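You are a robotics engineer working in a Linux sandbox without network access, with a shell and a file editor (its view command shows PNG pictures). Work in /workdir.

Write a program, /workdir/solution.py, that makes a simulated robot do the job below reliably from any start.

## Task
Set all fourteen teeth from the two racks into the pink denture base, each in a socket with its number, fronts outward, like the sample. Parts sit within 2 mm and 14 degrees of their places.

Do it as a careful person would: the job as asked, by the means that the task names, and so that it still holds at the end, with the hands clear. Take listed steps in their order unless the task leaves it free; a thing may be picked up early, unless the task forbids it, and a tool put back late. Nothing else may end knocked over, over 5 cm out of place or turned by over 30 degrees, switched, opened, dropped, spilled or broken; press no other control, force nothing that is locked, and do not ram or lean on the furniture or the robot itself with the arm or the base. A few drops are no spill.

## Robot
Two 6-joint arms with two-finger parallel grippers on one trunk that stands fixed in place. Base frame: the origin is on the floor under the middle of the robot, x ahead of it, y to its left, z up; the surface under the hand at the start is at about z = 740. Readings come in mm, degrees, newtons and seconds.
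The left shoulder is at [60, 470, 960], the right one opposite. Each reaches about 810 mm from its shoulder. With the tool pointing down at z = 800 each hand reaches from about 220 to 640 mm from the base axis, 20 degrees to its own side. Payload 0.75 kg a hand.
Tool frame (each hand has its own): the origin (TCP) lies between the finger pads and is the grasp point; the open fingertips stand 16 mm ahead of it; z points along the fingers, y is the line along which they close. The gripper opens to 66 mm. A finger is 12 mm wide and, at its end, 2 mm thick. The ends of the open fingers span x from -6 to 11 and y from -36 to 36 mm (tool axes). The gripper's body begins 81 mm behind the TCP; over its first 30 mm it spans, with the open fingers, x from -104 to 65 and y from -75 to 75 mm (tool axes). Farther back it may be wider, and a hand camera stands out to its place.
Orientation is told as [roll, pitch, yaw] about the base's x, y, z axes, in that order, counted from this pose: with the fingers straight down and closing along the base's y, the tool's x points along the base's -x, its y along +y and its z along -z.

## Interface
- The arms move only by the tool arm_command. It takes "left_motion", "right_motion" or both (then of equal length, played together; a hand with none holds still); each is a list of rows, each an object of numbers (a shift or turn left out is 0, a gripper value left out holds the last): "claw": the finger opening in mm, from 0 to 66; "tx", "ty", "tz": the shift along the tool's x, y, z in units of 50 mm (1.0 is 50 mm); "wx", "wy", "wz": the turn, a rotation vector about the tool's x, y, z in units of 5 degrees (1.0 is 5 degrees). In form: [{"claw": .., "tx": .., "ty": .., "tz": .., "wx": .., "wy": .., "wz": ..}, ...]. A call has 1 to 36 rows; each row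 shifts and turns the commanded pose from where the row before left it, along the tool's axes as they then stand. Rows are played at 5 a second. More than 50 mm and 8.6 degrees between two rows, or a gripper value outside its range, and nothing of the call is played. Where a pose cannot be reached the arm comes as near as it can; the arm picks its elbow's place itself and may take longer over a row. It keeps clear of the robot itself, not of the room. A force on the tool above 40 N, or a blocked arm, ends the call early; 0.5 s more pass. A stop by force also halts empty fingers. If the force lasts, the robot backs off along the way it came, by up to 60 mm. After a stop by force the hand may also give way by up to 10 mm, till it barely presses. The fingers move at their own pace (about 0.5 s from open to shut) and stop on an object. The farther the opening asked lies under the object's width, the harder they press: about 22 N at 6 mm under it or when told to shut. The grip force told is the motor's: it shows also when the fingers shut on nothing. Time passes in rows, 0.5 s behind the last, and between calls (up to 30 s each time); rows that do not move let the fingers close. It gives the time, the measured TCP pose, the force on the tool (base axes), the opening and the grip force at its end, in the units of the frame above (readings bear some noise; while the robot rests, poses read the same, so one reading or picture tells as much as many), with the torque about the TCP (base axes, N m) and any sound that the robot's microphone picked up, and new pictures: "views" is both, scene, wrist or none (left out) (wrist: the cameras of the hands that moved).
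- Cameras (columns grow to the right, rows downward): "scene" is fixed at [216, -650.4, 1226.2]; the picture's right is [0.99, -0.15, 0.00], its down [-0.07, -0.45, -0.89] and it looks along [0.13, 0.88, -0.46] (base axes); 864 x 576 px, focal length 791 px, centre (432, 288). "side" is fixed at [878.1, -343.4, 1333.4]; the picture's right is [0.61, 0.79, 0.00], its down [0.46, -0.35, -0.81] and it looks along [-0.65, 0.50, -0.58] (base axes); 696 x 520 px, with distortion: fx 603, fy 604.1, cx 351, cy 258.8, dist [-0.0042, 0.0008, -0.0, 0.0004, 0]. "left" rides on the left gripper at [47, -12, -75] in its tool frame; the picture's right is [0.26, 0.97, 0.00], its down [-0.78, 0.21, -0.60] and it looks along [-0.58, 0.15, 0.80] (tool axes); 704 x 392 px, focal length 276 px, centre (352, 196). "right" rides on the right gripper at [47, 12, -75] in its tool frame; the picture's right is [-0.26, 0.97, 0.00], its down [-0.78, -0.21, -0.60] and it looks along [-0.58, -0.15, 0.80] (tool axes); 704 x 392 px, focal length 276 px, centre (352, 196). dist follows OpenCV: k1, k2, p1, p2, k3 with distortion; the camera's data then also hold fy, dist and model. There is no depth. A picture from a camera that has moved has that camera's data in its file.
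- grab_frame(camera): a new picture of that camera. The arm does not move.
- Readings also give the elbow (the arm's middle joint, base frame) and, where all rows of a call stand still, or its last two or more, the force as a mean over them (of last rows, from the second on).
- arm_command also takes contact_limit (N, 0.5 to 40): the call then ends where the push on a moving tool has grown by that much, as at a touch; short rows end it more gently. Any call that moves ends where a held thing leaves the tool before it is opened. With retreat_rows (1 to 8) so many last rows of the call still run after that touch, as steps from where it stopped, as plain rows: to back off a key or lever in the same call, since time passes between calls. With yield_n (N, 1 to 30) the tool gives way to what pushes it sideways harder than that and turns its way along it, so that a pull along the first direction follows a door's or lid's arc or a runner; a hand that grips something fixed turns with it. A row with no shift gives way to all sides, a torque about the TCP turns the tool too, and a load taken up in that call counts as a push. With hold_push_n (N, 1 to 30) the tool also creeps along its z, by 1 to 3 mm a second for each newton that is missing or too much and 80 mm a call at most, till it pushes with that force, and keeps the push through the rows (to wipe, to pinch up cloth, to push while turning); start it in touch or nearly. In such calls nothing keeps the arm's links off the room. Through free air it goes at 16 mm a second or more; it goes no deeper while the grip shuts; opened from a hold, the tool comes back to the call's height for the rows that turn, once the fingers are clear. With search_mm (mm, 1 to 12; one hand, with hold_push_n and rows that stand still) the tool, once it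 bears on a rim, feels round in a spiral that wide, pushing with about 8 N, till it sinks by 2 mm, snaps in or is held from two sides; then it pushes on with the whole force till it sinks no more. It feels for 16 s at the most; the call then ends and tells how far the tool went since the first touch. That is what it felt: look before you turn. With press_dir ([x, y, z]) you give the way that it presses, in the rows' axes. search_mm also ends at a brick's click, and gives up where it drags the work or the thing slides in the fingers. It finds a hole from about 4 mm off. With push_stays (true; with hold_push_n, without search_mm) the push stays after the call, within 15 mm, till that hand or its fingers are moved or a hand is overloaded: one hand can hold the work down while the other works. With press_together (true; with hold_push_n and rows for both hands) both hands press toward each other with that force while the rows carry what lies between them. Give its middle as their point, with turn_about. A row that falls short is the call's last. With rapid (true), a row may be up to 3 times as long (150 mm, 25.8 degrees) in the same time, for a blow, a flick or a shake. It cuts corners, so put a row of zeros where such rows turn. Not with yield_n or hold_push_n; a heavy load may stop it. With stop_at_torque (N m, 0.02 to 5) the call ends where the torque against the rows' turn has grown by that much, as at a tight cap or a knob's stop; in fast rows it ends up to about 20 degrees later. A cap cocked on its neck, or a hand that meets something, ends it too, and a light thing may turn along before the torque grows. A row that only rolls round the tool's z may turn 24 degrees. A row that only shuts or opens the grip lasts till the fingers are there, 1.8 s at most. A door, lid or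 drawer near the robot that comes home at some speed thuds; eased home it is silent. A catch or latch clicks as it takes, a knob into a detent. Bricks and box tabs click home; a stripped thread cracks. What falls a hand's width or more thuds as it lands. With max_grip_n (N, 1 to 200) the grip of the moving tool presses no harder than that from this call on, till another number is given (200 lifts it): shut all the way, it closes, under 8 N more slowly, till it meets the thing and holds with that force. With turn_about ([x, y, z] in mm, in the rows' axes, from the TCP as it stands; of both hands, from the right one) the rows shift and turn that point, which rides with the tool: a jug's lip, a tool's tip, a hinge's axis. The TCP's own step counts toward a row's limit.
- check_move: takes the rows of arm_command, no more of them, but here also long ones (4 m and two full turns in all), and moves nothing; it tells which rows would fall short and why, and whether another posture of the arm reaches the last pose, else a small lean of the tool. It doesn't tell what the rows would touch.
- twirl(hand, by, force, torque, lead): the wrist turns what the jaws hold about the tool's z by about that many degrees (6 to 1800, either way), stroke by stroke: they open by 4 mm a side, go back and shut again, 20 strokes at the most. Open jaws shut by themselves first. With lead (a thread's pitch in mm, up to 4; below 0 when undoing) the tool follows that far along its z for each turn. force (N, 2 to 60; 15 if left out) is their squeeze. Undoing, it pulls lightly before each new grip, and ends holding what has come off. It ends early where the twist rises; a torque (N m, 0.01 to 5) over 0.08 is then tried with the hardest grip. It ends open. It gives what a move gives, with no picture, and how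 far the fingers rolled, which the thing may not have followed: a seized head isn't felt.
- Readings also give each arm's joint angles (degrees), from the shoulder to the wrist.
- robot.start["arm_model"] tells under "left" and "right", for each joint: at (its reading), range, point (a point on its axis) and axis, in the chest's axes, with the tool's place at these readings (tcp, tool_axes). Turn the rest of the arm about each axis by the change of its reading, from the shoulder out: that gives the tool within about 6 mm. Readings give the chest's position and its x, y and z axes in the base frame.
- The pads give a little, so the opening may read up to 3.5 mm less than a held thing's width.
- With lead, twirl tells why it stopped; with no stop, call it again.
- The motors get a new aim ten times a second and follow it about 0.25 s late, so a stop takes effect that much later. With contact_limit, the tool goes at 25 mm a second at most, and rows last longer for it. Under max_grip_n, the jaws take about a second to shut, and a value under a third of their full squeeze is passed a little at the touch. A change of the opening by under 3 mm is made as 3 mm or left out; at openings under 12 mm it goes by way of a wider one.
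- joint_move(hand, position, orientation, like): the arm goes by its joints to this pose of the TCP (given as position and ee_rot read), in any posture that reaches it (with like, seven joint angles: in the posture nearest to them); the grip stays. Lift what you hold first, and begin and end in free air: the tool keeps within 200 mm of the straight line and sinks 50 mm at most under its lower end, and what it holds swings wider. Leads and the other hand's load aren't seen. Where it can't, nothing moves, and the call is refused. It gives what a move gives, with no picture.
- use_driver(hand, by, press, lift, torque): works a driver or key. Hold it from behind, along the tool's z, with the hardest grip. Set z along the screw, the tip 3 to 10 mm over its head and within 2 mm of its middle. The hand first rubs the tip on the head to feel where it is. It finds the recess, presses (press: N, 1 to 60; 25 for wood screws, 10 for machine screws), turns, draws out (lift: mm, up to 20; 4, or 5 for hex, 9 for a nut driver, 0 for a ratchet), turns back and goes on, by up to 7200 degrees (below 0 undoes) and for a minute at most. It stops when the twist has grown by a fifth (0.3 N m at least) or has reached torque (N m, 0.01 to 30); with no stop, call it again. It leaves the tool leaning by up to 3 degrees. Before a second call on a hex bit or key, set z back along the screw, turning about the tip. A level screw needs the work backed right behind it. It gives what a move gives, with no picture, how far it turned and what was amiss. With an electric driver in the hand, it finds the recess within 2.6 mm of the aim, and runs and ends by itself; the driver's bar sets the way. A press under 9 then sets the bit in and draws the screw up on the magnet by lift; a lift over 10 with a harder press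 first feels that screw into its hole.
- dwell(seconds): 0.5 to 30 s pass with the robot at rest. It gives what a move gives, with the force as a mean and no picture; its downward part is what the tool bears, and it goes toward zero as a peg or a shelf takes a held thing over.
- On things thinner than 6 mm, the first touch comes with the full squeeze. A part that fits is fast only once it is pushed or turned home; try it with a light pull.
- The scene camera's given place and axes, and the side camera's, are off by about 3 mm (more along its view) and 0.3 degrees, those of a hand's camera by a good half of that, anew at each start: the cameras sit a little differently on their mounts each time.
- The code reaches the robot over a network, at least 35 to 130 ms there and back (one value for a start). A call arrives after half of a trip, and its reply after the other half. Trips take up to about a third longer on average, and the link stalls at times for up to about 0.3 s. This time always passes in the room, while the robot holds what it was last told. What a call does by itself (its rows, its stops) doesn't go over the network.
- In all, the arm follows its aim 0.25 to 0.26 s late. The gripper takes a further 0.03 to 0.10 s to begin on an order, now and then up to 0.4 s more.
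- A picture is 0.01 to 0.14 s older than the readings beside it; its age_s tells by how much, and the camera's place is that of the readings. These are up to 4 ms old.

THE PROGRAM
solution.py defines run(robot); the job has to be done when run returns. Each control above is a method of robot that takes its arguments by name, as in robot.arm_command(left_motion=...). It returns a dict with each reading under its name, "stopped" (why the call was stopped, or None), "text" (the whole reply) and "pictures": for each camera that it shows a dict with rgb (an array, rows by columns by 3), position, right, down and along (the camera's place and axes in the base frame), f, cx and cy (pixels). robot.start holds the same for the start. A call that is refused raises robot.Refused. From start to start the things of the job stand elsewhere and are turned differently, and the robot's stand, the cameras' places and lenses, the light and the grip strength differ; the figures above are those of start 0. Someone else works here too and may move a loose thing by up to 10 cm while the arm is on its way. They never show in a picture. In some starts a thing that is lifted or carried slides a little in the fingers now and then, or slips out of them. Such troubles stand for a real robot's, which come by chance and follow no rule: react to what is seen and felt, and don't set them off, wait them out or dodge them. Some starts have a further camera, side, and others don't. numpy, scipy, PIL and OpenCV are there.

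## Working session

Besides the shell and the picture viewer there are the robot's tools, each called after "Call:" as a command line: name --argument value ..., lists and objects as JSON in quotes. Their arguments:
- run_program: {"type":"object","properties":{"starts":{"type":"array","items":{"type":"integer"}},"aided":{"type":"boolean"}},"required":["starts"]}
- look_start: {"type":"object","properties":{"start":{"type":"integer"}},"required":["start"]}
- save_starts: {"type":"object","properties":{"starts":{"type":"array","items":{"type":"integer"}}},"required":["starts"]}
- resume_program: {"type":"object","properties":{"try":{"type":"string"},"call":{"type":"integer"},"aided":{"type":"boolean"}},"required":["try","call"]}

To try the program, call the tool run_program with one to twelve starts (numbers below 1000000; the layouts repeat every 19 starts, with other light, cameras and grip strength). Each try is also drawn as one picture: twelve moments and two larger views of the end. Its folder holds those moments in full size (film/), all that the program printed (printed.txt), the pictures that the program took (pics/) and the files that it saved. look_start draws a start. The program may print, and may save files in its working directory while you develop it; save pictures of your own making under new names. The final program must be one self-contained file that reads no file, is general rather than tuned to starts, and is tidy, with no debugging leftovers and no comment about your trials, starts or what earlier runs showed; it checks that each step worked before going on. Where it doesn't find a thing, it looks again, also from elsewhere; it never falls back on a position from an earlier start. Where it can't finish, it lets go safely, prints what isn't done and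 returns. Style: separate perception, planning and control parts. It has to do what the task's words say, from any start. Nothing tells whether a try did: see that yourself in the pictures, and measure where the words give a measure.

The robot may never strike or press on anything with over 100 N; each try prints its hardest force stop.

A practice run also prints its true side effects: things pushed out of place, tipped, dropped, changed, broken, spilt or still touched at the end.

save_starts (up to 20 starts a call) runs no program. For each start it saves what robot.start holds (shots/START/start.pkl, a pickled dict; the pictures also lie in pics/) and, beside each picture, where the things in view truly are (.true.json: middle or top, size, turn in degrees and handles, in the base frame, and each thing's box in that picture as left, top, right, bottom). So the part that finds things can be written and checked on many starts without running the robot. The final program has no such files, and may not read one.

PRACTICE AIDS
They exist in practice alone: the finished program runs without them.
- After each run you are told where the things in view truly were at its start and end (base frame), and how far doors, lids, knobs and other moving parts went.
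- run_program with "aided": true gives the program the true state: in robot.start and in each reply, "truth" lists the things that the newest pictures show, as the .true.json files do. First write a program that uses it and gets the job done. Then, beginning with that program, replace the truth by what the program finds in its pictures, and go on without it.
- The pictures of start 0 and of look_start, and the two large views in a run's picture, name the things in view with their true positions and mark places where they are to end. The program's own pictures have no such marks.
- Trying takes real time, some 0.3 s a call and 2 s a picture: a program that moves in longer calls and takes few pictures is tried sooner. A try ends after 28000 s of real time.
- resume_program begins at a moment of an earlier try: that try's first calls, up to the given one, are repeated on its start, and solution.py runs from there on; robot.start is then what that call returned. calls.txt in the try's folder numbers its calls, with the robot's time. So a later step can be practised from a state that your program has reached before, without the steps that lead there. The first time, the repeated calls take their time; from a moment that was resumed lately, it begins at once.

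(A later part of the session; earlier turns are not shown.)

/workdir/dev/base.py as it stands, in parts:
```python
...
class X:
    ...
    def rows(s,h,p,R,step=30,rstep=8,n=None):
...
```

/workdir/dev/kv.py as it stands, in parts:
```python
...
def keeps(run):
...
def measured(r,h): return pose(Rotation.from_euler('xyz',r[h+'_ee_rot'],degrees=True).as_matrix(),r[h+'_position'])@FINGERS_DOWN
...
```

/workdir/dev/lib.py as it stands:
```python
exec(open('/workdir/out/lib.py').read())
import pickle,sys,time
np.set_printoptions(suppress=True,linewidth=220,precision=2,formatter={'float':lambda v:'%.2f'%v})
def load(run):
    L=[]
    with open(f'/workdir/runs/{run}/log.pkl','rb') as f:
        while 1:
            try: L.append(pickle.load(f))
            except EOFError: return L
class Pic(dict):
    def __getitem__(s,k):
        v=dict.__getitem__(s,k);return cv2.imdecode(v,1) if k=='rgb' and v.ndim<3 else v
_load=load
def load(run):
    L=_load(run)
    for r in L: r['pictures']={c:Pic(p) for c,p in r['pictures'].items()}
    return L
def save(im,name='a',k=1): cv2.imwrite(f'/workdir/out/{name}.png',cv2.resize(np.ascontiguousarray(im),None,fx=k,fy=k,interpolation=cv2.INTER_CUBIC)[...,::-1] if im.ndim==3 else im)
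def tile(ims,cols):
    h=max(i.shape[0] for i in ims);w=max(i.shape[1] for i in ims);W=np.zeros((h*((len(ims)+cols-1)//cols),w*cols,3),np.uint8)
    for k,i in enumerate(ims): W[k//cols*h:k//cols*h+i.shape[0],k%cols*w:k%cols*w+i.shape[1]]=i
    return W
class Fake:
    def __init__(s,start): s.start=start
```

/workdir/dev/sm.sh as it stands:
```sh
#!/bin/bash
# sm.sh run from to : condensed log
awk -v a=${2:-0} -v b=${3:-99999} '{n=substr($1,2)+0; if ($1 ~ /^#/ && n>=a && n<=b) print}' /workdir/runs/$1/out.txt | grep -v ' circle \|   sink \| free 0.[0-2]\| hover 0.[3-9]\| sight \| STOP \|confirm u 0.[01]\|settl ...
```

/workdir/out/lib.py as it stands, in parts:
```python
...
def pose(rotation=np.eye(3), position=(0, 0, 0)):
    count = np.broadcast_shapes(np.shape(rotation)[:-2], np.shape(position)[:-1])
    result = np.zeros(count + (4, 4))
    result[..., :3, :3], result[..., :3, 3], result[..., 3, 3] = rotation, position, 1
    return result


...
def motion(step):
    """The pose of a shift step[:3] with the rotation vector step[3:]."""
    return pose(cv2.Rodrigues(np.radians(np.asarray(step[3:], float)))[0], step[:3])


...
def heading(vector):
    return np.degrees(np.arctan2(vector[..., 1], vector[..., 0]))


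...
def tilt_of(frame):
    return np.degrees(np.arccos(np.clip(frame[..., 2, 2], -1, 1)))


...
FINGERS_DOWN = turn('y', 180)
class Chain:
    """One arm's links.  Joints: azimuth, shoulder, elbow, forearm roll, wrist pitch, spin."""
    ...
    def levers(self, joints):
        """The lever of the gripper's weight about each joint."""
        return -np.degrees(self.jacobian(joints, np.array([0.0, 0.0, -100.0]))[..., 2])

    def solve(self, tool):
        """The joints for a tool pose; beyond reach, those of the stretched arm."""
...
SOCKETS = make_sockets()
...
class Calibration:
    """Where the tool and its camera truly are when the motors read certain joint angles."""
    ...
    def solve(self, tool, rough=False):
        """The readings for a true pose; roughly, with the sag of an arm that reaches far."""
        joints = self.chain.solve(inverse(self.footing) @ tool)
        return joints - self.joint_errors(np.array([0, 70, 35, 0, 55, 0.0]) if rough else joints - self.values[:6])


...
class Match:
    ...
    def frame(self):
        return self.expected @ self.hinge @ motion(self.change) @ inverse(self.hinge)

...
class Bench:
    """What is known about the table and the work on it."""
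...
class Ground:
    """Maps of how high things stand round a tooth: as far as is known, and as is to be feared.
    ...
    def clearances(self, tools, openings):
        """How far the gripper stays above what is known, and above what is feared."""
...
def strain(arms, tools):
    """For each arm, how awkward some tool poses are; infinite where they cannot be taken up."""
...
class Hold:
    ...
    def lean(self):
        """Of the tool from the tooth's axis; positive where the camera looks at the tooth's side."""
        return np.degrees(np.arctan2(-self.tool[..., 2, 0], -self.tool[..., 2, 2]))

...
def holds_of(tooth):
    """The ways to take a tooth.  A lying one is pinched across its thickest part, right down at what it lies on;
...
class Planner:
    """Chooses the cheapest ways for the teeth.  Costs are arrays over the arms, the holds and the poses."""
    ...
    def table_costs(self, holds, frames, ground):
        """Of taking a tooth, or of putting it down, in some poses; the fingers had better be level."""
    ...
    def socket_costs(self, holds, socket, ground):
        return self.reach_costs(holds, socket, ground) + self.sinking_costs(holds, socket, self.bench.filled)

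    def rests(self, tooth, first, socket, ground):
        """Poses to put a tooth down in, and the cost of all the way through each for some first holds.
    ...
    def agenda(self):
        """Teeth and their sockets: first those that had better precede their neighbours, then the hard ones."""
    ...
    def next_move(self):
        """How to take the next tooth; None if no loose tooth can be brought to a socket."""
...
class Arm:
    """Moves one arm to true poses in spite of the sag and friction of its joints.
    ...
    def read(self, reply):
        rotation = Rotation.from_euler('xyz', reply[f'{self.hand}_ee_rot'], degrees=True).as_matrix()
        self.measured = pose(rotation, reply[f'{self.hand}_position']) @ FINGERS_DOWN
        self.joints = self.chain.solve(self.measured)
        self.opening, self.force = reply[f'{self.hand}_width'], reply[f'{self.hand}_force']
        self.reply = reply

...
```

```bash
cd /workdir; export OMP_NUM_THREADS=1; cat dev/kv.py | head -30; sed -n 1,159p src/a_head.py | sed -n 85,159p; python3 - <<'E'
import pickle
f=open('runs/016_start3807/log.pkl','rb')
for i in range(93): r=pickle.load(f)
print(r['text']);print(r['kw'])
E
```

```text
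exec(open('/workdir/dev/lib.py').read())
def keeps(run):
    L=load(run);st=L[0];K=[]
    with open(f'/workdir/runs/{run}/keep.pkl','rb') as f:
        while 1:
            try: K.append(pickle.load(f))
            except EOFError: break
    ch={h:Chain(st['arm_model'][h],np.array(st['chest position'])) for h in('left','right')}
    class LV:
        def __init__(s,d): s.d=d
        def __call__(s):
            d=s.d;c=Calibration(ch[d['hand']],d['cal'][1]);c.values=d['cal'][0];v=View(L[d['n']]['pictures'][d['hand']],c,d['joints'],d['opening']);v.n=d['n'];return v
    for k in K:
        k['v']=[LV(d) for d in k.get('views',[])]
        if k.get('tooth'): k['m']=Match(**dict(k['tooth'],shape=SHAPES[k['tooth']['shape']]))
    return L,K,ch
def measured(r,h): return pose(Rotation.from_euler('xyz',r[h+'_ee_rot'],degrees=True).as_matrix(),r[h+'_position'])@FINGERS_DOWN
def crop(v,c,w=60,h=60,k=3,text=''):
    im=cv2.getRectSubPix(np.clip(v.colour*190,0,255).astype(np.uint8),(w,h),(float(c[0]),float(c[1])));im=cv2.resize(im,None,fx=k,fy=k,interpolation=cv2.INTER_CUBIC)
    cv2.putText(im,text,(2,10),0,.38,(0,255,0),1);return im
def rgb(im): return np.clip(im@np.linalg.inv(Patches.CHANNELS)*190,0,255).astype(np.uint8)
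def picture(P,m,k=3,text=''):
    cast=P.cast(m.shape,m.frame,m.offsets);terms=P.draw(m.shape,m.frame,cast);light,tint,mis,_,_=P.illuminate(terms);t,r=P.layers(terms,light);D=t*tint+r;out=[]
    for i,v in enumerate(P.views):
        a=cv2.resize(rgb(P.image[i]),None,fx=k,fy=k,interpolation=cv2.INTER_CUBIC);b=cv2.resize(rgb(D[i]*P.usable[i][...,None]),None,fx=k,fy=k,interpolation=cv2.INTER_CUBIC)
        c=cv2.resize(terms[i,...,0],None,fx=k,fy=k,interpolation=cv2.INTER_CUBIC)>.5;e=c&~(cv2.erode(c.astype(np.uint8),np.ones((3,3)))>0);o=a.copy();o[e]=(0,255,255)
        out.append(np.hstack([o,b]))
    im=np.hstack(out);cv2.putText(im,text,(2,10),0,.38,(0,255,0),1);return im


def wrap(degrees):
    return (degrees + 180) % 360 - 180


def length(vectors):
    return np.linalg.norm(vectors, axis=-1)


def unit(vectors):
    return vectors / np.maximum(length(vectors), 1e-9)[..., None]


def gap(a, b):
    """The level distance between two points."""
    return length(np.asarray(a)[..., :2] - np.asarray(b)[..., :2])


FINGERS_DOWN = turn('y', 180)


class Chain:
    """One arm's links.  Joints: azimuth, shoulder, elbow, forearm roll, wrist pitch, spin."""

    AXES = 'zyyzyz'
    PLANNED = np.array([[-120, -70, 20, -100, 16, -169], [120, 78, 150, 100, 120, 169]])
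    UTMOST = np.array([[-124, -74, 10, -104, 8, -173], [124, 79.5, 154, 104, 124, 173]])    # just inside the stops

    def __init__(self, model, chest):
        points = np.array(model['point'])
        shoulder, elbow, wrist = points[1], points[3], points[5]
        self.shoulder = shoulder + chest
        self.upper, self.fore = length(elbow - shoulder), length(wrist - elbow)
        self.hand = length(np.array(model['tcp']) - wrist)

    def frames(self, joints):
        """The frames behind the six joints, then the tool's; joints may be an array of rows."""
        frame, frames = shift(*self.shoulder), []
        for index, link in enumerate((0, self.upper, self.fore, 0, 0, self.hand)):
            frames.append(frame @ turn(self.AXES[index], joints[..., index]))
            frame = frames[-1] @ shift(0, 0, link)
        return frames + [frame]

    def tool(self, joints):
        return self.frames(joints)[-1]

    def jacobian(self, joints, point):
        """How far a point of the tool moves for each degree of each joint: (..., joint, xyz)."""
        *frames, tool = self.frames(joints)
        place = tool[..., :3, :3] @ point + tool[..., :3, 3]
        swings = [np.cross(frame[..., :3, 'xyz'.index(axis)], place - frame[..., :3, 3])
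                  for frame, axis in zip(frames, self.AXES)]
        return np.radians(np.stack(swings, axis=-2))

    def levers(self, joints):
        """The lever of the gripper's weight about each joint."""
        return -np.degrees(self.jacobian(joints, np.array([0.0, 0.0, -100.0]))[..., 2])

    def solve(self, tool):
        """The joints for a tool pose; beyond reach, those of the stretched arm."""
        wrist = tool[..., :3, 3] - self.hand * tool[..., :3, 2] - self.shoulder
        cosine = (length(wrist) ** 2 - self.upper ** 2 - self.fore ** 2) / (2 * self.upper * self.fore)
        elbow = np.arccos(np.clip(cosine, -1, 1))
        shoulder = (np.arctan2(length(wrist[..., :2]), wrist[..., 2])
                    - np.arctan2(self.fore * np.sin(elbow), self.upper + self.fore * np.cos(elbow)))
        azimuth, shoulder, elbow = heading(wrist), np.degrees(shoulder), np.degrees(elbow)
        rest = turn('y', -shoulder - elbow) @ turn('z', -azimuth) @ tool
        return np.stack([azimuth, shoulder, elbow, heading(rest[..., :, 2]), tilt_of(rest),
                         heading(rest[..., 2, :2] * [-1, 1])], -1)

    def allows(self, joints):
        return np.all((joints > self.PLANNED[0]) & (joints < self.PLANNED[1]), axis=-1)


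time: 323.6
left_position: [625.4, 211.2, 767.9]
left_ee_rot: [-2.5, -19.6, -48.9]
left_force: [14.3, -5.3, -1.4]
left_torque: [0.13, 0.25, -0.04]
left_width: 17.9
left_grasp_force: 0.1
left_joint angles: [21.0, 58.5, 0.0, 53.1, 14.1, 52.9, -35.3]
left_elbow: [328.1, 367.1, 1065.8]
right_position: [339.5, -420.9, 970.5]
right_ee_rot: [0.0, 0.6, 10.1]
right_force: [-1.3, 0.6, 0.7]
right_torque: [-0.01, 0.04, 0.01]
right_width: 39.9
right_grasp_force: 0.1
right_joint angles: [10.0, -10.9, 0.0, 119.5, 0.0, 72.0, -0.1]
right_elbow: [62.0, -470.0, 1266.0]
left joints allow a turn about the tool's z of: [140.0, -210.0]
chest position: [-0.0, 0.1, 959.9]
chest axes: [[1.0, 0.0, 0.0], [0.0, 1.0, 0.0], [0.0, 0.0, 1.0]]
{'left_motion': [{'tx': -0.16903268194912927, 'ty': 0.021613889820503118, 'tz': -0.2638247979911125, 'wx': -0.10999668266874836, 'wy': -0.21225418786148653, 'wz': 0.07627232872641865}, {'tx': 0.0, 'ty': 0.0, 'tz': 0.0, 'wx': 0.0, 'wy': 0.0, 'wz': 0.0}, {'tx': 0.17357086218055884, 'ty': -0.02792088374155128, 'tz': 0.25677526016699403, 'wx': 0.10604583040481334, 'wy': 0.22054343472690635, 'wz': -0.054439023090098425}], 'views': 'none'}
```

```bash
cd /workdir; export OMP_NUM_THREADS=1; cat > dev/n2.py <<'E'
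exec(open('/workdir/dev/kv.py').read())
import glob
out=[]
for run in sorted(os.path.basename(p) for p in glob.glob('runs/01[3-6]_*')):
    L=[]
    with open(f'runs/{run}/log.pkl','rb') as f:
        while 1:
            try: r=pickle.load(f)
            except EOFError: break
            r.pop('pictures',None);L.append(r)
    st=L[0];ch={h:Chain(st['arm_model'][h],np.array(st['chest position'])) for h in('left','right')}
    aim={h:measured(L[0],h) for h in ch};prev={};rows={h:0 for h in ch};rapid={h:0 for h in ch};stopped={h:0 for h in ch}
    for n,r in enumerate(L):
        if r['call']=='joint_move':
            h=r['kw']['hand'];aim[h]=pose(Rotation.from_euler('xyz',r['kw']['orientation'],degrees=True).as_matrix(),r['kw']['position'])@FINGERS_DOWN;rows[h]=rapid[h]=stopped[h]=0;continue
        h='left' if 'left_motion' in r['kw'] else 'right' if 'right_motion' in r['kw'] else None
        if not h: continue
        A=[];R=r['kw'][h+'_motion']
        for x in R:
            aim[h]=aim[h]@motion(np.r_[50*x['tx'],50*x['ty'],50*x['tz'],5*x['wx'],5*x['wy'],5*x['wz']]);A.append(aim[h])
        rows[h]+=len(R);rapid[h]+=len(R)*bool(r['kw'].get('rapid'))
        if r['stopped']: aim[h]=measured(r,h);stopped['left' if h=='right' else 'right']=1
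        j=ch[h].solve(measured(r,h));sag=Arm.SAG*ch[h].levers(j)
        if h in prev and len(R)==3 and abs(R[1]['tx'])+abs(R[1]['tz'])<1e-6:
            out.append(dict(run=run,n=n,h=h,rows=rows[h],rapid=rapid[h],stopped=stopped[h],j=j,push=ch[h].solve(A[-2])+sag-prev[h],moved=j-prev[h],rest=ch[h].solve(A[-1])+sag-j,F=r[h+'_force']))
        prev[h]=j
pickle.dump(out,open('out/nudges.pkl','wb'))
E
python3 dev/n2.py; cat > dev/n3.py <<'E'
import pickle,numpy as np
O=pickle.load(open('/workdir/out/nudges.pkl','rb'))
U=[o for o in O if abs(o['push'][2])<.26]
def st(S): 
    m=np.array([o['moved'][2] for o in S]);return '%4d mean %5.2f rms %.2f >.4 %.2f'%(len(S),m.mean(),np.sqrt((m**2).mean()),(abs(m)>.4).mean()) if len(S) else ''
for run in sorted({o['run'] for o in U}): print(run,*[h[0]+' '+st([o for o in U if o['run']==run and o['h']==h and not o['stopped']]) for h in('left','right')],sep=' | ')
print('other stopped',st([o for o in U if o['stopped']]))
U=[o for o in U if not o['stopped']]
for a,b in((0,50),(50,100),(100,150),(150,200),(200,300),(300,999)): print('rows',a,b,st([o for o in U if a<=o['rows']<b]))
for a,b in((0,30),(30,40),(40,50),(50,60),(60,80),(80,180)): print('elbow',a,b,st([o for o in U if a<=o['j'][2]<b]))
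for a,b in((0,30),(30,50),(50,60),(60,70),(70,80)): print('shoulder',a,b,st([o for o in U if a<=o['j'][1]<b]))
for s in(-1,0,1): print('shoulder push',s,st([o for o in U if (np.sign(o['push'][1]) if abs(o['push'][1])>.8 else 0)==s]))
E
python3 dev/n3.py 2>/dev/null
```

```text
Traceback (most recent call last):
  File "/workdir/dev/n2.py", line 4, in <module>
    for run in sorted(os.path.basename(p) for p in glob.glob('runs/01[3-6]_*')):
               ~~~~~~^^^^^^^^^^^^^^^^^^^^^^^^^^^^^^^^^^^^^^^^^^^^^^^^^^^^^^^^^^
  File "/workdir/dev/n2.py", line 4, in <genexpr>
    for run in sorted(os.path.basename(p) for p in glob.glob('runs/01[3-6]_*')):
                      ^^
NameError: name 'os' is not defined. Did you forget to import 'os'?
```

```bash
cd /workdir; export OMP_NUM_THREADS=1; sed -i 's/^import glob/import glob,os/' dev/n2.py; python3 dev/n2.py; python3 dev/n3.py 2>/dev/null
```

```text
013_start1 | l    6 mean -0.09 rms 0.22 >.4 0.17 | r    8 mean  0.01 rms 0.13 >.4 0.00
013_start12 | l   10 mean -0.02 rms 0.15 >.4 0.00 | r   98 mean  0.02 rms 0.23 >.4 0.08
013_start2 | l  114 mean  0.02 rms 0.17 >.4 0.06 | r   53 mean -0.01 rms 0.22 >.4 0.08
013_start4 | l  119 mean -0.06 rms 0.26 >.4 0.11 | r  110 mean -0.02 rms 0.19 >.4 0.05
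013_start6 | l  106 mean  0.01 rms 0.11 >.4 0.01 | r   11 mean -0.11 rms 0.21 >.4 0.09
013_start7 | l   86 mean  0.02 rms 0.26 >.4 0.12 | r   60 mean -0.00 rms 0.13 >.4 0.02
014_start10 | l   56 mean -0.06 rms 0.17 >.4 0.05 | r   62 mean  0.03 rms 0.21 >.4 0.06
014_start11 | l  294 mean  0.14 rms 0.34 >.4 0.17 | r   71 mean -0.01 rms 0.11 >.4 0.00
014_start17 | l  189 mean -0.19 rms 0.54 >.4 0.29 | r    6 mean -0.26 rms 0.40 >.4 0.33
014_start3 | l   52 mean -0.03 rms 0.19 >.4 0.10 | r 
014_start5 | l  117 mean  0.10 rms 0.32 >.4 0.15 | r   29 mean  0.03 rms 0.23 >.4 0.07
014_start9 | l  231 mean -0.14 rms 0.58 >.4 0.23 | r   40 mean -0.05 rms 0.19 >.4 0.03
015_start10 | l   72 mean -0.02 rms 0.12 >.4 0.00 | r   50 mean -0.01 rms 0.16 >.4 0.06
015_start12 | l   55 mean -0.02 rms 0.15 >.4 0.00 | r  104 mean -0.01 rms 0.20 >.4 0.07
015_start13 | l  173 mean -0.01 rms 0.19 >.4 0.06 | r   38 mean -0.01 rms 0.23 >.4 0.05
015_start3 | l  171 mean -0.03 rms 0.22 >.4 0.06 | r   24 mean  0.08 rms 0.30 >.4 0.12
015_start8 | l   90 mean -0.04 rms 0.16 >.4 0.03 | r   54 mean  0.04 rms 0.21 >.4 0.07
015_start9 | l  119 mean -0.04 rms 0.37 >.4 0.19 | r   36 mean -0.13 rms 0.28 >.4 0.17
016_start12 | l   69 mean -0.18 rms 0.27 >.4 0.14 | r  105 mean -0.02 rms 0.22 >.4 0.10
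016_start1901 | l   73 mean -0.01 rms 0.19 >.4 0.05 | r   41 mean  0.00 rms 0.11 >.4 0.00
016_start1906 | l  105 mean -0.01 rms 0.09 >.4 0.00 | r   11 mean  0.04 rms 0.26 >.4 0.09
016_start3 | l  243 mean -0.05 rms 0.26 >.4 0.13 | r   16 mean -0.05 rms 0.21 >.4 0.06
016_start3802 | l   68 mean -0.01 rms 0.15 >.4 0.03 | r   16 mean  0.02 rms 0.17 >.4 0.06
016_start3807 | l   13 mean  0.26 rms 0.49 >.4 0.31 | r 
other stopped  220 mean -0.02 rms 0.23 >.4 0.08
rows 0 50  675 mean -0.02 rms 0.21 >.4 0.06
rows 50 100  869 mean -0.03 rms 0.22 >.4 0.08
rows 100 150  512 mean -0.01 rms 0.24 >.4 0.10
rows 150 200  419 mean -0.02 rms 0.22 >.4 0.05
rows 200 300  520 mean -0.00 rms 0.23 >.4 0.08
rows 300 999  546 mean -0.03 rms 0.37 >.4 0.16
elbow 0 30   91 mean -0.26 rms 0.91 >.4 0.51
elbow 30 40  711 mean -0.08 rms 0.38 >.4 0.20
elbow 40 50 1156 mean -0.01 rms 0.30 >.4 0.13
elbow 50 60  674 mean  0.02 rms 0.17 >.4 0.05
elbow 60 80  691 mean  0.00 rms 0.10 >.4 0.01
elbow 80 180  351 mean -0.00 rms 0.06 >.4 0.00
shoulder 0 30 
shoulder 30 50  567 mean -0.01 rms 0.07 >.4 0.00
shoulder 50 60  834 mean  0.00 rms 0.14 >.4 0.03
shoulder 60 70 1659 mean -0.03 rms 0.31 >.4 0.13
shoulder 70 80  614 mean -0.04 rms 0.47 >.4 0.23
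shoulder push -1  854 mean  0.08 rms 0.31 >.4 0.15
shoulder push 0 2077 mean -0.01 rms 0.18 >.4 0.05
shoulder push 1  743 mean -0.16 rms 0.46 >.4 0.21
```

```bash
cd /workdir; r=3802; W=165 dev/sm.sh 016_start$r 86 2000 | grep -v 'in hand\|slid\|letting\|settled \[-\?0\.[0-9] -\?0\.[0-9] -\?0\|seats [23] .* [23] \[\]\|confirm u 0.2\|inspected.*tilt 0$\|sunk.*-[3-6]\.[0-9]\] room\|nothing at\|base among\|base again' | head -190
```

```text
#86 examined premolar [543.6 306.4 748.7] yaw 25 tilt 0 3 u 0.10 lead 2.61 dz -0.5 | premola d[-0.6 1.6 -0.7] yaw -156 tilt 0
#86 base [371.0 61.1 804.5] 84.69951974676411 missing []
#86 ----- lateral [534.3 -243.1 748.1] for 2 right right lean 22 skew 15  w 5.5
#96 gripped 3.8 4.3 4.3
#100 TORTURE hover drop lateral
#102 TROUBLE test drop
#108 seats 2 2 right -12.0 []
#109 seats 3 2 right -11.0 []
#110 seats 4 2 right -12.5 []
#111 seats 5 2 right -14.0 []
#111 STRAY lateral [387.6 77.7 805.6] yaw 129 tilt 8 u 0.30 lead 1.12 | lateral d[2.4 1.3 -0.6] yaw 135 tilt 11
#111 inspected | lateral d[1.9 2.2 -0.1] yaw 135 tilt 11
#111 search [370.7 61.2 804.5] ['lateral']
#154 examined canine [401.5 -90.0 748.7] yaw 1 tilt 0 5 u 0.06 lead 2.38 dz -1.2 | canine d[2.5 2.0 0.3] yaw 1 tilt 0
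#159 examined canine [404.7 -188.7 748.5] yaw 155 tilt 0 5 u 0.06 lead 2.44 dz -1.4 | canine d[3.3 3.7 0.5] yaw 154 tilt 0
#164 examined canine [401.2 -89.8 748.3] yaw 2 tilt 0 5 u 0.07 lead 2.15 dz -1.5 | canine d[2.8 1.8 0.7] yaw 1 tilt 0
#164 ----- central [568.1 -9.0 748.4] for 1 right left lean 39 skew 0  w 7.1
#179 gripped 5.6 5.9 5.9
#180 put down [394.0 178.0 740.0] yaw 90 tilt 0
#185 down [394.0 178.8 740.0] tilt 0.5
#190 examined central [395.3 180.4 748.2] yaw 84 tilt 0 3 u 0.11 lead 1.86 dz -1.3 | central d[0.7 1.6 0.8] yaw 84 tilt 0
#190 ----- molar [404.1 224.0 747.7] for 7 left left lean 8 skew 0  w 9.0
#197 gripped 7.3 7.8 7.8
#199 free nan
#211 seats 2 7 left 2 [('3 right', '0.68')]
#211 ----- molar [567.6 205.6 747.7] for 7 right left lean 8 skew 0  w 9.8
#217 gripped 8.8 8.6 8.6
#221 TORTURE hover drop molar
#223 TROUBLE test drop
#229 seats 2 7 right -3.0 []
#229 search [363.5 92.1 824.9] ['molar', 'lateral']
#266 examined canine [404.8 -188.5 748.5] yaw 153 tilt 0 5 u 0.06 lead 2.58 dz -1.2 | canine d[3.2 3.5 0.5] yaw 154 tilt 0
#271 examined canine [401.4 -89.6 748.3] yaw 0 tilt 0 5 u 0.07 lead 2.47 dz -1.5 | canine d[2.6 1.6 0.7] yaw 1 tilt 0
#276 examined canine [401.1 -89.8 748.6] yaw 0 tilt 0 5 u 0.07 lead 2.25 dz -1.3 | canine d[2.9 1.8 0.4] yaw 1 tilt 0
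#276 ----- premolar [543.1 306.2 747.8] for 5 right left lean 8 skew 0  w 8.2
#284 gripped 7.0 7.0 7.0
#301 ----- premolar [411.0 261.6 747.8] for 4 right left lean 8 skew 0  w 8.2
#308 gripped 7.0 7.0 7.0
#327 ----- molar [488.3 91.6 747.8] for 7 right left lean 8 skew 0  w 9.0
#335 gripped 7.3 7.8 7.8
#356 seats 2 7 right 2 [('3 right', '0.64')]
#356 ----- central [395.3 180.4 748.2] for 1 right left lean 8 skew 0  w 7.1
#364 gripped 5.6 5.9 5.9
#366 free nan
#368 TORTURE hover drop central
#370 TROUBLE test drop
#376 seats 2 1 right -3.0 [('3 right', '0.63')]
#376 search [393.5 64.2 827.0] ['molar', 'lateral', 'central incisor']
#384 examined central [434.6 92.0 743.2] yaw -123 tilt 81 3 u 0.21 lead 1.22 dz -7.9 | central d[1.4 1.0 -0.2] yaw -122 tilt 81
#385 examined central [434.7 91.3 743.6] yaw -125 tilt 79 4 u 0.21 lead 1.23 dz -7.7 | central d[1.3 1.7 -0.6] yaw -122 tilt 81
#386 examined central [434.7 91.1 743.2] yaw -125 tilt 80 5 u 0.22 lead 1.16 dz -7.8 | central d[1.3 1.9 -0.2] yaw -122 tilt 81
#387 examined central [434.7 91.1 742.9] yaw -121 tilt 82 6 u 0.22 lead 1.18 dz -7.6 | central d[1.3 1.9 0.1] yaw -122 tilt 81
#417 examined lateral [565.5 -447.6 750.6] yaw -120 tilt 0 3 u 0.42 lead 1.02 dz 0.5 | canine d[-157.5 262.6 -1.6] yaw 154 tilt 0
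#418 examined molar [567.7 -444.1 752.5] yaw -155 tilt 84 4 u 0.41 lead 1.02 dz 2.7 | canine d[-159.7 259.1 -3.5] yaw 154 tilt 0
#423 examined canine [404.9 -188.6 748.6] yaw 154 tilt 0 5 u 0.06 lead 2.50 dz -1.2 | canine d[3.1 3.6 0.4] yaw 154 tilt 0
#428 examined canine [401.1 -89.6 748.8] yaw 4 tilt 0 5 u 0.07 lead 2.19 dz -1.2 | canine d[2.9 1.6 0.2] yaw 1 tilt 0
#433 examined canine [401.2 -89.7 748.6] yaw 0 tilt 0 5 u 0.06 lead 2.30 dz -1.2 | canine d[2.8 1.7 0.4] yaw 1 tilt 0
#433 ----- lateral [510.6 19.9 748.1] for 2 left left lean 22 skew 0 rolling w 5.9
#444 gripped 4.5 4.6 4.7
#469 seats 2 2 left -0.5 [('3 right', '0.70')]
#470 seats 3 2 left -2.0 []
#471 seats 4 2 left -1.0 []
#472 seats 5 2 left 0.0 [('3 right', '0.70')]
#472 search [370.7 61.5 804.5] ['molar', 'lateral']
#509 examined canine [405.0 -188.6 748.6] yaw 153 tilt 0 5 u 0.06 lead 2.48 dz -1.2 | canine d[3.0 3.6 0.4] yaw 154 tilt 0
#514 examined canine [401.4 -89.9 748.3] yaw -0 tilt 0 5 u 0.07 lead 2.36 dz -1.4 | canine d[2.6 1.9 0.7] yaw 1 tilt 0
#519 examined canine [401.1 -89.8 748.6] yaw -0 tilt 0 5 u 0.06 lead 2.39 dz -1.4 | canine d[2.9 1.8 0.4] yaw 1 tilt 0
#519 ----- canine [401.1 -89.8 748.6] for 3 left right lean 15 skew 0 rolling w 6.9
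#528 gripped 5.6 5.6 5.7
#532 TORTURE hover drop canine
#534 TROUBLE test drop
#540 seats 2 3 left 2 [('3 right', '0.63')]
#540 search [385.0 37.6 825.1] ['molar', 'lateral']
#570 STRAY canine [385.3 37.1 813.4] yaw 32 tilt 1 u 0.22 lead 1.12 | canine d[1.7 1.9 -0.4] yaw 33 tilt 0
#577 examined canine [404.8 -188.5 748.5] yaw 154 tilt 0 5 u 0.06 lead 2.38 dz -1.5 | canine d[3.2 3.5 0.5] yaw 154 tilt 0
#582 examined canine [405.0 -188.4 748.5] yaw 153 tilt 0 5 u 0.07 lead 2.39 dz -1.2 | canine d[3.0 3.4 0.5] yaw 154 tilt 0
#582 ----- canine [385.3 37.1 813.4] for 3 left left lean 8 skew 0 rolling w 6.9
#592 confirm u 0.36 [0.1 0.3 -0.0 0.0 0.0 0.3]
#593 pinched 5.9 4.7 6.7
#593 gripped 5.9 5.7 5.7
#594 put down [396.0 186.0 740.0] yaw 0 tilt 0
#599 down [394.4 186.6 740.2] tilt 1.0
#604 examined canine [395.8 187.6 748.8] yaw -1 tilt 0 3 u 0.10 lead 1.71 dz -1.1 | canine d[1.2 1.4 0.2] yaw -3 tilt 0
#604 ----- premolar [486.0 41.0 747.8] for 4 left left lean 15 skew 0  w 5.9
#610 gripped 4.5 4.7 4.7
#624 ----- canine [395.8 187.6 748.8] for 3 left left lean 39 skew 0 rolling w 6.9
#629 gripped 5.2 5.7 5.7
#647 seats 2 3 left 2 [('3 right', '0.67')]
#647 ----- premolar [351.4 -162.2 747.8] for 5 left right lean 15 skew 0  w 8.2
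#660 gripped 7.0 7.0 7.0
#664 TORTURE hover drop premolar
#666 TROUBLE test drop
#672 seats 2 5 left -0.5 [('3 right', '0.67')]
#672 search [373.6 34.6 827.9] ['molar', 'premolar', 'lateral']
#707 examined canine [404.9 -188.6 748.3] yaw 154 tilt 0 5 u 0.06 lead 2.50 dz -1.4 | canine d[3.1 3.6 0.7] yaw 154 tilt 0
#712 examined canine [405.0 -188.7 748.4] yaw 154 tilt 0 5 u 0.06 lead 2.09 dz -1.4 | canine d[3.0 3.7 0.6] yaw 154 tilt 0
#712 ----- molar [457.1 32.3 747.7] for 6 left left lean 8 skew 0  w 9.8
#722 gripped 8.8 8.6 8.6
#743 seats 2 6 left 2 [('3 right', '0.68')]
#743 ----- central [549.2 -101.3 748.4] for 1 left right lean 15 skew 0 rolling w 5.5
#751 gripped 4.2 4.3 4.3
#768 seats 2 1 left 1 [('3 right', '0.68')]
#769 seats 3 1 left 2 [('3 right', '0.68')]
#769 search None ['premolar', 'central', 'lateral incisor', 'molar']
#785 examined central [434.2 90.6 743.2] yaw -123 tilt 81 3 u 0.20 lead 1.22 dz -7.4 | central d[1.8 2.4 -0.2] yaw -122 tilt 81
#786 examined central [434.3 91.0 743.3] yaw -123 tilt 82 4 u 0.21 lead 1.25 dz -7.5 | central d[1.7 2.0 -0.3] yaw -122 tilt 81
#787 examined central [434.4 90.9 743.6] yaw -123 tilt 82 5 u 0.20 lead 1.23 dz -7.7 | central d[1.6 2.1 -0.6] yaw -122 tilt 81
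#789 examined central [434.7 90.9 743.1] yaw -124 tilt 82 6 u 0.20 lead 1.24 dz -7.6 | central d[1.3 2.1 -0.1] yaw -122 tilt 81
#801 examined canine [405.1 -188.4 748.3] yaw 153 tilt 0 3 u 0.07 lead 2.30 dz -1.1 | canine d[2.9 3.4 0.7] yaw 154 tilt 0
#806 examined canine [404.8 -188.6 748.4] yaw 152 tilt 0 5 u 0.06 lead 2.41 dz -1.4 | canine d[3.2 3.6 0.6] yaw 154 tilt 0
#811 examined canine [404.9 -188.4 748.8] yaw 152 tilt 0 5 u 0.07 lead 1.58 dz -1.0 | canine d[3.1 3.4 0.2] yaw 154 tilt 0
#811 search None ['premolar', 'central', 'lateral incisor', 'molar']
#828 examined premolar [436.5 91.8 744.3] yaw -132 tilt 83 3 u 0.24 lead 1.24 dz -4.1 | central d[-0.5 1.2 -1.3] yaw -122 tilt 81
#829 examined central [434.4 90.2 742.8] yaw -124 tilt 81 4 u 0.21 lead 1.25 dz -4.4 | central d[1.6 2.8 0.2] yaw -122 tilt 81
#842 examined premolar [455.5 146.8 751.7] yaw 46 tilt 81 3 u 0.96 lead 1.13 dz 2.9 | central d[-19.5 -53.8 -8.7] yaw -122 tilt 81
#846 examined premolar [455.3 166.9 751.3] yaw 39 tilt 84 3 u 0.79 lead 1.11 dz 2.1 | central d[-19.3 -73.9 -8.3] yaw -122 tilt 81
#850 examined premolar [455.1 186.9 751.9] yaw 33 tilt 83 3 u 0.84 lead 1.08 dz 3.0 | central d[-19.1 -93.9 -8.9] yaw -122 tilt 81
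#855 examined canine [405.2 -188.3 748.4] yaw 153 tilt 0 3 u 0.07 lead 2.11 dz -1.0 | canine d[2.8 3.3 0.6] yaw 154 tilt 0
#894 examined premolar [453.2 -112.5 751.8] yaw 7 tilt 90 3 u 0.76 lead 1.03 dz 2.9 | canine d[-45.2 -72.5 -2.8] yaw 154 tilt 0
#897 examined premolar [454.2 -133.1 751.8] yaw 10 tilt 85 3 u 0.78 lead 1.01 dz 2.9 | canine d[-46.2 -51.9 -2.8] yaw 154 tilt 0
#901 examined molar [566.4 -442.7 754.2] yaw -66 tilt 76 3 u 0.39 lead 1.01 dz 1.8 | canine d[-158.4 257.7 -5.2] yaw 154 tilt 0
#907 examined canine [405.0 -188.6 748.4] yaw 154 tilt 0 5 u 0.06 lead 2.51 dz -1.5 | canine d[3.0 3.6 0.6] yaw 154 tilt 0
#912 examined canine [405.0 -188.5 748.4] yaw 156 tilt 0 5 u 0.06 lead 1.84 dz -1.2 | canine d[3.0 3.5 0.6] yaw 154 tilt 0
#912 ----- molar [566.4 -442.7 754.2] for 6 right right lean 54 skew 10  w 9.3
#914 confirm u 0.48 [-0.2 -0.7 0.0 0.0 0.0 8.5]
#914 TROUBLE the molar is no longer where it was
#918 search [565.5 -442.6 765.6] ['premolar', 'lateral', 'molar']
#925 examined molar [567.5 -442.8 753.6] yaw -153 tilt 86 3 u 0.41 lead 1.01 dz 3.9 | canine d[-159.5 257.8 -4.6] yaw 154 tilt 0
#926 examined molar [567.2 -441.7 754.7] yaw -70 tilt 77 4 u 0.42 lead 1.01 dz 5.0 | canine d[-159.2 256.7 -5.7] yaw 154 tilt 0
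#929 examined molar [567.3 -442.2 754.2] yaw -73 tilt 75 3 u 0.38 lead 1.01 dz 5.6 | canine d[-159.3 257.2 -5.2] yaw 154 tilt 0
#930 examined molar [567.0 -441.2 755.2] yaw -160 tilt 83 4 u 0.42 lead 1.01 dz 5.6 | canine d[-159.0 256.2 -6.2] yaw 154 tilt 0
#960 examined premolar [455.0 187.1 751.7] yaw 39 tilt 82 3 u 0.82 lead 1.09 dz 2.9 | central d[-19.0 -94.1 -8.7] yaw -122 tilt 81
#964 examined premolar [455.7 207.3 752.8] yaw 35 tilt 81 3 u 0.81 lead 1.09 dz 3.3 | central d[-19.7 -114.3 -9.8] yaw -122 tilt 81
#968 examined premolar [454.3 228.5 752.5] yaw -3 tilt 86 3 u 0.82 lead 1.01 dz 3.1 | central d[-18.3 -135.5 -9.5] yaw -122 tilt 81
#972 examined premolar [461.5 246.8 750.9] yaw 176 tilt 85 3 u 1.05 lead 1.11 dz 2.7 | central d[-25.5 -153.8 -7.9] yaw -122 tilt 81
#984 examined premolar [458.6 -173.2 751.6] yaw 176 tilt 83 3 u 0.74 lead 1.01 dz 2.7 | canine d[-50.6 -11.8 -2.6] yaw 154 tilt 0
#987 examined premolar [457.7 -153.4 752.1] yaw 179 tilt 84 3 u 0.68 lead 1.08 dz 3.1 | canine d[-49.7 -31.6 -3.1] yaw 154 tilt 0
#990 examined premolar [457.7 -193.0 752.0] yaw -177 tilt 81 3 u 0.66 lead 1.05 dz 2.9 | canine d[-49.7 8.0 -3.0] yaw 154 tilt 0
#993 examined premolar [459.6 -133.6 750.6] yaw 180 tilt 81 3 u 0.80 lead 1.01 dz 2.9 | canine d[-51.6 -51.4 -1.6] yaw 154 tilt 0
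#1008 examined canine [404.9 -188.6 748.5] yaw 155 tilt 0 5 u 0.06 lead 2.61 dz -1.4 | canine d[3.1 3.6 0.5] yaw 154 tilt 0
#1013 examined canine [405.0 -188.7 748.4] yaw 156 tilt 0 5 u 0.07 lead 1.67 dz -1.3 | canine d[3.0 3.7 0.6] yaw 154 tilt 0
#1013 search None ['premolar', 'central', 'lateral incisor', 'molar']
#1049 examined central [435.0 91.4 743.1] yaw -123 tilt 80 3 u 0.20 lead 1.20 dz -7.9 | central d[1.0 1.6 -0.1] yaw -122 tilt 81
#1050 examined central [435.0 90.8 743.7] yaw -124 tilt 80 4 u 0.22 lead 1.27 dz -7.8 | central d[1.0 2.2 -0.7] yaw -122 tilt 81
#1054 examined premolar [454.8 167.1 751.0] yaw 41 tilt 77 3 u 0.81 lead 1.17 dz 2.6 | central d[-18.8 -74.1 -8.0] yaw -122 tilt 81
#1058 examined premolar [455.4 147.1 751.6] yaw 43 tilt 79 3 u 0.93 lead 1.13 dz 2.1 | central d[-19.4 -54.1 -8.6] yaw -122 tilt 81
#1063 examined premolar [458.1 185.5 751.8] yaw 123 tilt 82 3 u 0.87 lead 1.05 dz 3.1 | central d[-22.1 -92.5 -8.8] yaw -122 tilt 81
#1067 examined premolar [459.9 208.2 752.1] yaw 178 tilt 82 3 u 0.84 lead 1.01 dz 3.0 | central d[-23.9 -115.2 -9.1] yaw -122 tilt 81
#1073 examined premolar [453.6 -93.2 750.4] yaw 24 tilt 87 3 u 0.90 lead 1.01 dz 2.2 | canine d[-45.6 -91.8 -1.4] yaw 154 tilt 0
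#1078 examined premolar [453.4 -114.1 752.1] yaw 41 tilt 87 3 u 0.81 lead 1.01 dz 2.5 | canine d[-45.4 -70.9 -3.1] yaw 154 tilt 0
#1090 examined canine [404.9 -188.4 748.3] yaw 153 tilt 0 3 u 0.07 lead 2.08 dz -1.0 | canine d[3.1 3.4 0.7] yaw 154 tilt 0
#1111 examined premolar [453.5 -172.6 752.0] yaw 1 tilt 87 3 u 0.74 lead 1.00 dz 2.7 | canine d[-45.5 -12.4 -3.0] yaw 154 tilt 0
#1115 examined premolar [457.6 -212.9 748.6] yaw 3 tilt 0 3 u 0.93 lead inf dz 2.7 | canine d[-49.6 27.9 0.4] yaw 154 tilt 0
#1118 examined lateral [458.7 -193.6 752.3] yaw -100 tilt 80 3 u 0.53 lead 1.03 dz 2.8 | canine d[-50.7 8.6 -3.3] yaw 154 tilt 0
#1122 examined molar [567.4 -443.7 752.8] yaw -157 tilt 81 3 u 0.43 lead 1.01 dz 3.7 | canine d[-159.4 258.7 -3.8] yaw 154 tilt 0
#1125 examined premolar [731.1 -287.9 757.1] yaw -169 tilt 92 3 u 0.60 lead 1.01 dz 7.7 | canine d[-323.1 102.9 -8.1] yaw 154 tilt 0
#1132 examined lateral [456.2 -153.4 749.6] yaw -109 tilt 0 3 u 0.51 lead 1.07 dz 2.3 | canine d[-48.2 -31.6 -0.6] yaw 154 tilt 0
#1137 examined canine [404.9 -188.6 748.4] yaw 154 tilt 0 5 u 0.06 lead 2.50 dz -1.5 | canine d[3.1 3.6 0.6] yaw 154 tilt 0
#1142 examined canine [405.0 -188.7 748.7] yaw 154 tilt 0 5 u 0.06 lead 2.05 dz -1.0 | canine d[3.0 3.7 0.3] yaw 154 tilt 0
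```

```bash
cd /workdir; export OMP_NUM_THREADS=1; cat > dev/n4.py <<'E'
exec(open('/workdir/dev/kv.py').read())
run,n=sys.argv[1],int(sys.argv[2]);L,K,ch=keeps(run);st=L[0]
st=dict(st);arms=[Arm(Fake(st),h) for h in('left','right')]
for a in arms:
    for k in K:
        for d in k.get('views',[]):
            if d['hand']==a.hand: a.calibration=Calibration(a.chain,d['cal'][1]);a.calibration.values=d['cal'][0]
b=next(k for k in K if k['tag']=='bench');bench=Bench(b['base'],b['racks'],b['things'])
bench.places=[b['base'][:3,3]]+[k['m'].frame[:3,3] for k in K if k['tag']=='examine' and k.get('m') and k['n']<=b['n']]
tooth=next(k['m'] for k in K if k['tag']=='examine' and k['n']==n);bench.loose=[tooth]
fl=[k for k in K if k['tag']=='inspect' and k['n']<=n][-1]['filled'];bench.filled=[s for s in SOCKETS if s.name in fl]
P=Planner(arms,bench);np.set_printoptions(suppress=True,linewidth=200,precision=1)
print(tooth.shape.kind,tooth.middle,'axis',heading(tooth.frame[:3,2]),'tilt',tilt_of(tooth.frame),'x.z',tooth.frame[2,0],'y.z',tooth.frame[2,1])
for tooth,socket in P.agenda():
    holds,ground=holds_of(tooth),Ground(bench,tooth);tk=P.table_costs(holds,tooth.frame[None],ground)[...,0];on=P.socket_costs(holds,socket,ground).min(-1);tools=tooth.frame@holds.tool
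    S=strain(arms,tools);Kn=ground.clearances(tools,holds.approach)[0];fr,c=P.rests(tooth,holds,socket,ground)
    for h in range(len(holds.width)): print('lean %4.0f tilt %3.0f cant %3.0f w %.1f'%(holds.lean[h],tilt_of(tools[h]@FINGERS_DOWN),np.degrees(np.arcsin(tools[h][2,1])),holds.width[h]),'strain',S[:,h],'clear %.1f'%Kn[h],'take',tk[:,h],'direct',on[:,h],'rest',c.min(-1)[:,h]) if S[:,h].min()<np.inf else 0
print(P.next_move())
E
python3 dev/n4.py 016_start1901 825 | cut -c1-150; python3 dev/n4.py 016_start3802 789 | cut -c1-150
```

```text
canine [454.9 -96.  743. ] axis 149.68974308845577 tilt 79.90739759204301 x.z -0.9836189672419289 y.z -0.0422469557987784
lean -105 tilt  25 cant   0 w 6.8 strain [inf 0.3] clear -11.3 take [inf inf] direct [inf inf] rest [41.1 45.2]
lean  105 tilt  25 cant  -0 w 6.8 strain [inf 0.1] clear -11.3 take [inf inf] direct [inf inf] rest [38.8 41.6]
lean  -92 tilt  12 cant   0 w 6.8 strain [inf  0.] clear -12.1 take [inf inf] direct [inf inf] rest [39.5 40.5]
lean   92 tilt  12 cant  -0 w 6.8 strain [inf  0.] clear -12.1 take [inf inf] direct [inf inf] rest [37.8 37.8]
lean  -80 tilt   0 cant   0 w 6.8 strain [inf  0.] clear -12.7 take [inf inf] direct [inf inf] rest [38.4 37.3]
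lean   80 tilt   0 cant   0 w 6.8 strain [inf  0.] clear -12.7 take [inf inf] direct [inf inf] rest [36.8 36.7]
lean  -68 tilt  12 cant   0 w 6.8 strain [inf  0.] clear -10.6 take [inf inf] direct [inf inf] rest [38.1 37.3]
lean   68 tilt  12 cant   0 w 6.8 strain [inf  0.] clear -10.7 take [inf inf] direct [inf inf] rest [37.8 36.8]
lean  -58 tilt  22 cant   0 w 6.8 strain [inf  0.] clear -7.9 take [inf inf] direct [inf inf] rest [37.5 36.4]
lean   58 tilt  22 cant   0 w 6.8 strain [inf  0.] clear -8.2 take [inf inf] direct [inf inf] rest [36.8 35.8]
lean  -50 tilt  30 cant   0 w 6.8 strain [inf  0.] clear -8.4 take [inf inf] direct [inf inf] rest [36.9 36.1]
lean   50 tilt  30 cant   0 w 6.8 strain [inf  0.] clear -10.9 take [inf inf] direct [inf inf] rest [24.5 24.5]
lean  -44 tilt  36 cant   0 w 6.8 strain [inf  0.] clear -8.8 take [inf inf] direct [inf inf] rest [29.4 29. ]
lean   44 tilt  36 cant   0 w 6.8 strain [0.6 0. ] clear -11.1 take [inf inf] direct [inf inf] rest [23.7 23.7]
lean  -38 tilt  42 cant   0 w 6.8 strain [0.1 0. ] clear -11.1 take [inf inf] direct [inf inf] rest [27.6 27.6]
lean   38 tilt  42 cant   0 w 6.8 strain [0. 0.] clear -11.4 take [inf inf] direct [inf inf] rest [23.4 23.4]
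lean  -80 tilt  12 cant -12 w 6.9 strain [inf 1.8] clear -9.9 take [inf inf] direct [inf inf] rest [50.2 49.5]
lean   80 tilt  12 cant  12 w 6.9 strain [inf 1.3] clear -9.9 take [inf inf] direct [inf inf] rest [48.9 48.9]
lean  -68 tilt  17 cant -12 w 6.9 strain [inf 0.4] clear -7.3 take [inf inf] direct [inf inf] rest [52.  51.1]
lean   68 tilt  17 cant  12 w 6.9 strain [inf 0.3] clear -7.4 take [inf inf] direct [inf inf] rest [52.3 50.5]
lean  -58 tilt  25 cant -12 w 6.9 strain [inf  0.] clear -4.4 take [inf inf] direct [inf inf] rest [51.4 48.6]
lean   58 tilt  25 cant  12 w 6.9 strain [inf  0.] clear -5.4 take [inf inf] direct [inf inf] rest [50.2 48.1]
lean  -50 tilt  32 cant -12 w 6.9 strain [1.1 0. ] clear -5.5 take [inf inf] direct [inf inf] rest [50.8 48.3]
lean   50 tilt  32 cant  12 w 6.9 strain [0.4 0. ] clear -7.6 take [inf inf] direct [inf inf] rest [27.6 27.6]
lean  -44 tilt  38 cant -12 w 6.9 strain [0. 0.] clear -6.0 take [inf inf] direct [inf inf] rest [31.5 31.5]
lean   44 tilt  38 cant  12 w 6.9 strain [0.1 0. ] clear -7.8 take [inf inf] direct [inf inf] rest [26.5 26.5]
lean  -38 tilt  43 cant -12 w 6.9 strain [0.9 0. ] clear -7.8 take [inf inf] direct [inf inf] rest [30.4 30.4]
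lean   38 tilt  43 cant  12 w 6.9 strain [1.2 0. ] clear -8.1 take [inf inf] direct [inf inf] rest [26.3 26.3]
lean -115 tilt  37 cant  12 w 7.1 strain [inf  0.] clear -10.5 take [inf inf] direct [inf inf] rest [52.4 54.8]
lean  115 tilt  37 cant -12 w 7.1 strain [inf  0.] clear -10.4 take [inf inf] direct [inf inf] rest [51.7 51.8]
lean -105 tilt  28 cant  12 w 7.1 strain [inf  0.] clear -11.9 take [inf inf] direct [inf inf] rest [52.2 54.1]
lean  105 tilt  28 cant -12 w 7.1 strain [inf  0.] clear -11.8 take [inf inf] direct [inf inf] rest [49.2 49.2]
lean  -92 tilt  17 cant  12 w 7.1 strain [inf  0.] clear -12.2 take [inf inf] direct [inf inf] rest [51. 51.]
lean   92 tilt  17 cant -12 w 7.1 strain [inf  0.] clear -12.6 take [inf inf] direct [inf inf] rest [50.2 50.2]
lean  -80 tilt  12 cant  12 w 7.1 strain [inf  0.] clear -13.2 take [inf inf] direct [inf inf] rest [48.4 48.4]
lean   80 tilt  12 cant -12 w 7.1 strain [inf  0.] clear -13.2 take [inf inf] direct [inf inf] rest [47.8 47.7]
lean  -68 tilt  17 cant  12 w 7.0 strain [inf  0.] clear -11.3 take [inf inf] direct [inf inf] rest [50.7 49.8]
lean   68 tilt  17 cant -12 w 7.0 strain [inf  0.] clear -11.4 take [inf inf] direct [inf inf] rest [50.6 49.3]
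None
central incisor [434.7  90.9 743.1] axis 146.79779175269962 tilt 81.62278241014862 x.z -0.019565581106799408 y.z 0.9891368523036259
lean  -94 tilt  12 cant   0 w 7.1 strain [0.2 inf] clear -36.8 take [inf inf] direct [inf inf] rest [26.4 28.3]
lean   94 tilt  12 cant  -0 w 7.1 strain [ 0. inf] clear -37.0 take [inf inf] direct [inf inf] rest [25.7 27.6]
lean  -82 tilt   0 cant   0 w 7.1 strain [ 0. inf] clear -38.8 take [inf inf] direct [inf inf] rest [25.3 27.2]
lean   82 tilt   0 cant  -0 w 7.1 strain [ 0. inf] clear -38.8 take [inf inf] direct [inf inf] rest [24.7 26.5]
lean  -70 tilt  12 cant   0 w 7.1 strain [ 0. inf] clear -40.2 take [inf inf] direct [inf inf] rest [25.3 27.2]
lean   70 tilt  12 cant   0 w 7.1 strain [ 0. inf] clear -40.7 take [inf inf] direct [inf inf] rest [24.8 26.6]
lean  -60 tilt  22 cant   0 w 7.1 strain [0.2 inf] clear -41.2 take [inf inf] direct [inf inf] rest [24.4 26.3]
lean   60 tilt  22 cant   0 w 7.1 strain [0.3 inf] clear -42.0 take [inf inf] direct [inf inf] rest [23.8 25.6]
lean  -70 tilt  17 cant -12 w 7.0 strain [ 0. inf] clear -26.1 take [inf inf] direct [inf inf] rest [38.9 40.7]
lean  -60 tilt  25 cant -12 w 7.0 strain [0.6 inf] clear -27.9 take [inf inf] direct [inf inf] rest [36.4 38.3]
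lean  -70 tilt  17 cant  12 w 7.0 strain [ 0. inf] clear -42.5 take [inf inf] direct [inf inf] rest [38.6 40.5]
lean   70 tilt  17 cant -12 w 7.0 strain [ 0. inf] clear -42.9 take [inf inf] direct [inf inf] rest [38.1 39.9]
lean  -60 tilt  25 cant  12 w 7.0 strain [ 0. inf] clear -43.4 take [inf inf] direct [inf inf] rest [36.2 38.1]
lean   60 tilt  25 cant -12 w 7.0 strain [ 0. inf] clear -44.2 take [inf inf] direct [inf inf] rest [35.7 37.6]
lean  -52 tilt  32 cant  12 w 7.0 strain [0.2 inf] clear -44.8 take [inf inf] direct [41.2 41.6] rest [35.9 37.7]
lean   52 tilt  32 cant -12 w 7.0 strain [0.2 inf] clear -45.8 take [inf inf] direct [25.8 26.3] rest [16.4 20.4]
lean  -46 tilt  38 cant  12 w 7.0 strain [0.6 inf] clear -45.9 take [inf inf] direct [34.1 35. ] rest [18.7 20.6]
lean   46 tilt  38 cant -12 w 7.0 strain [0.6 inf] clear -48.7 take [inf inf] direct [19.3 20.6] rest [15.1 16.9]
lean  -40 tilt  43 cant  12 w 7.0 strain [0.5 inf] clear -49.6 take [inf inf] direct [27.9 30. ] rest [17.  18.8]
None
```

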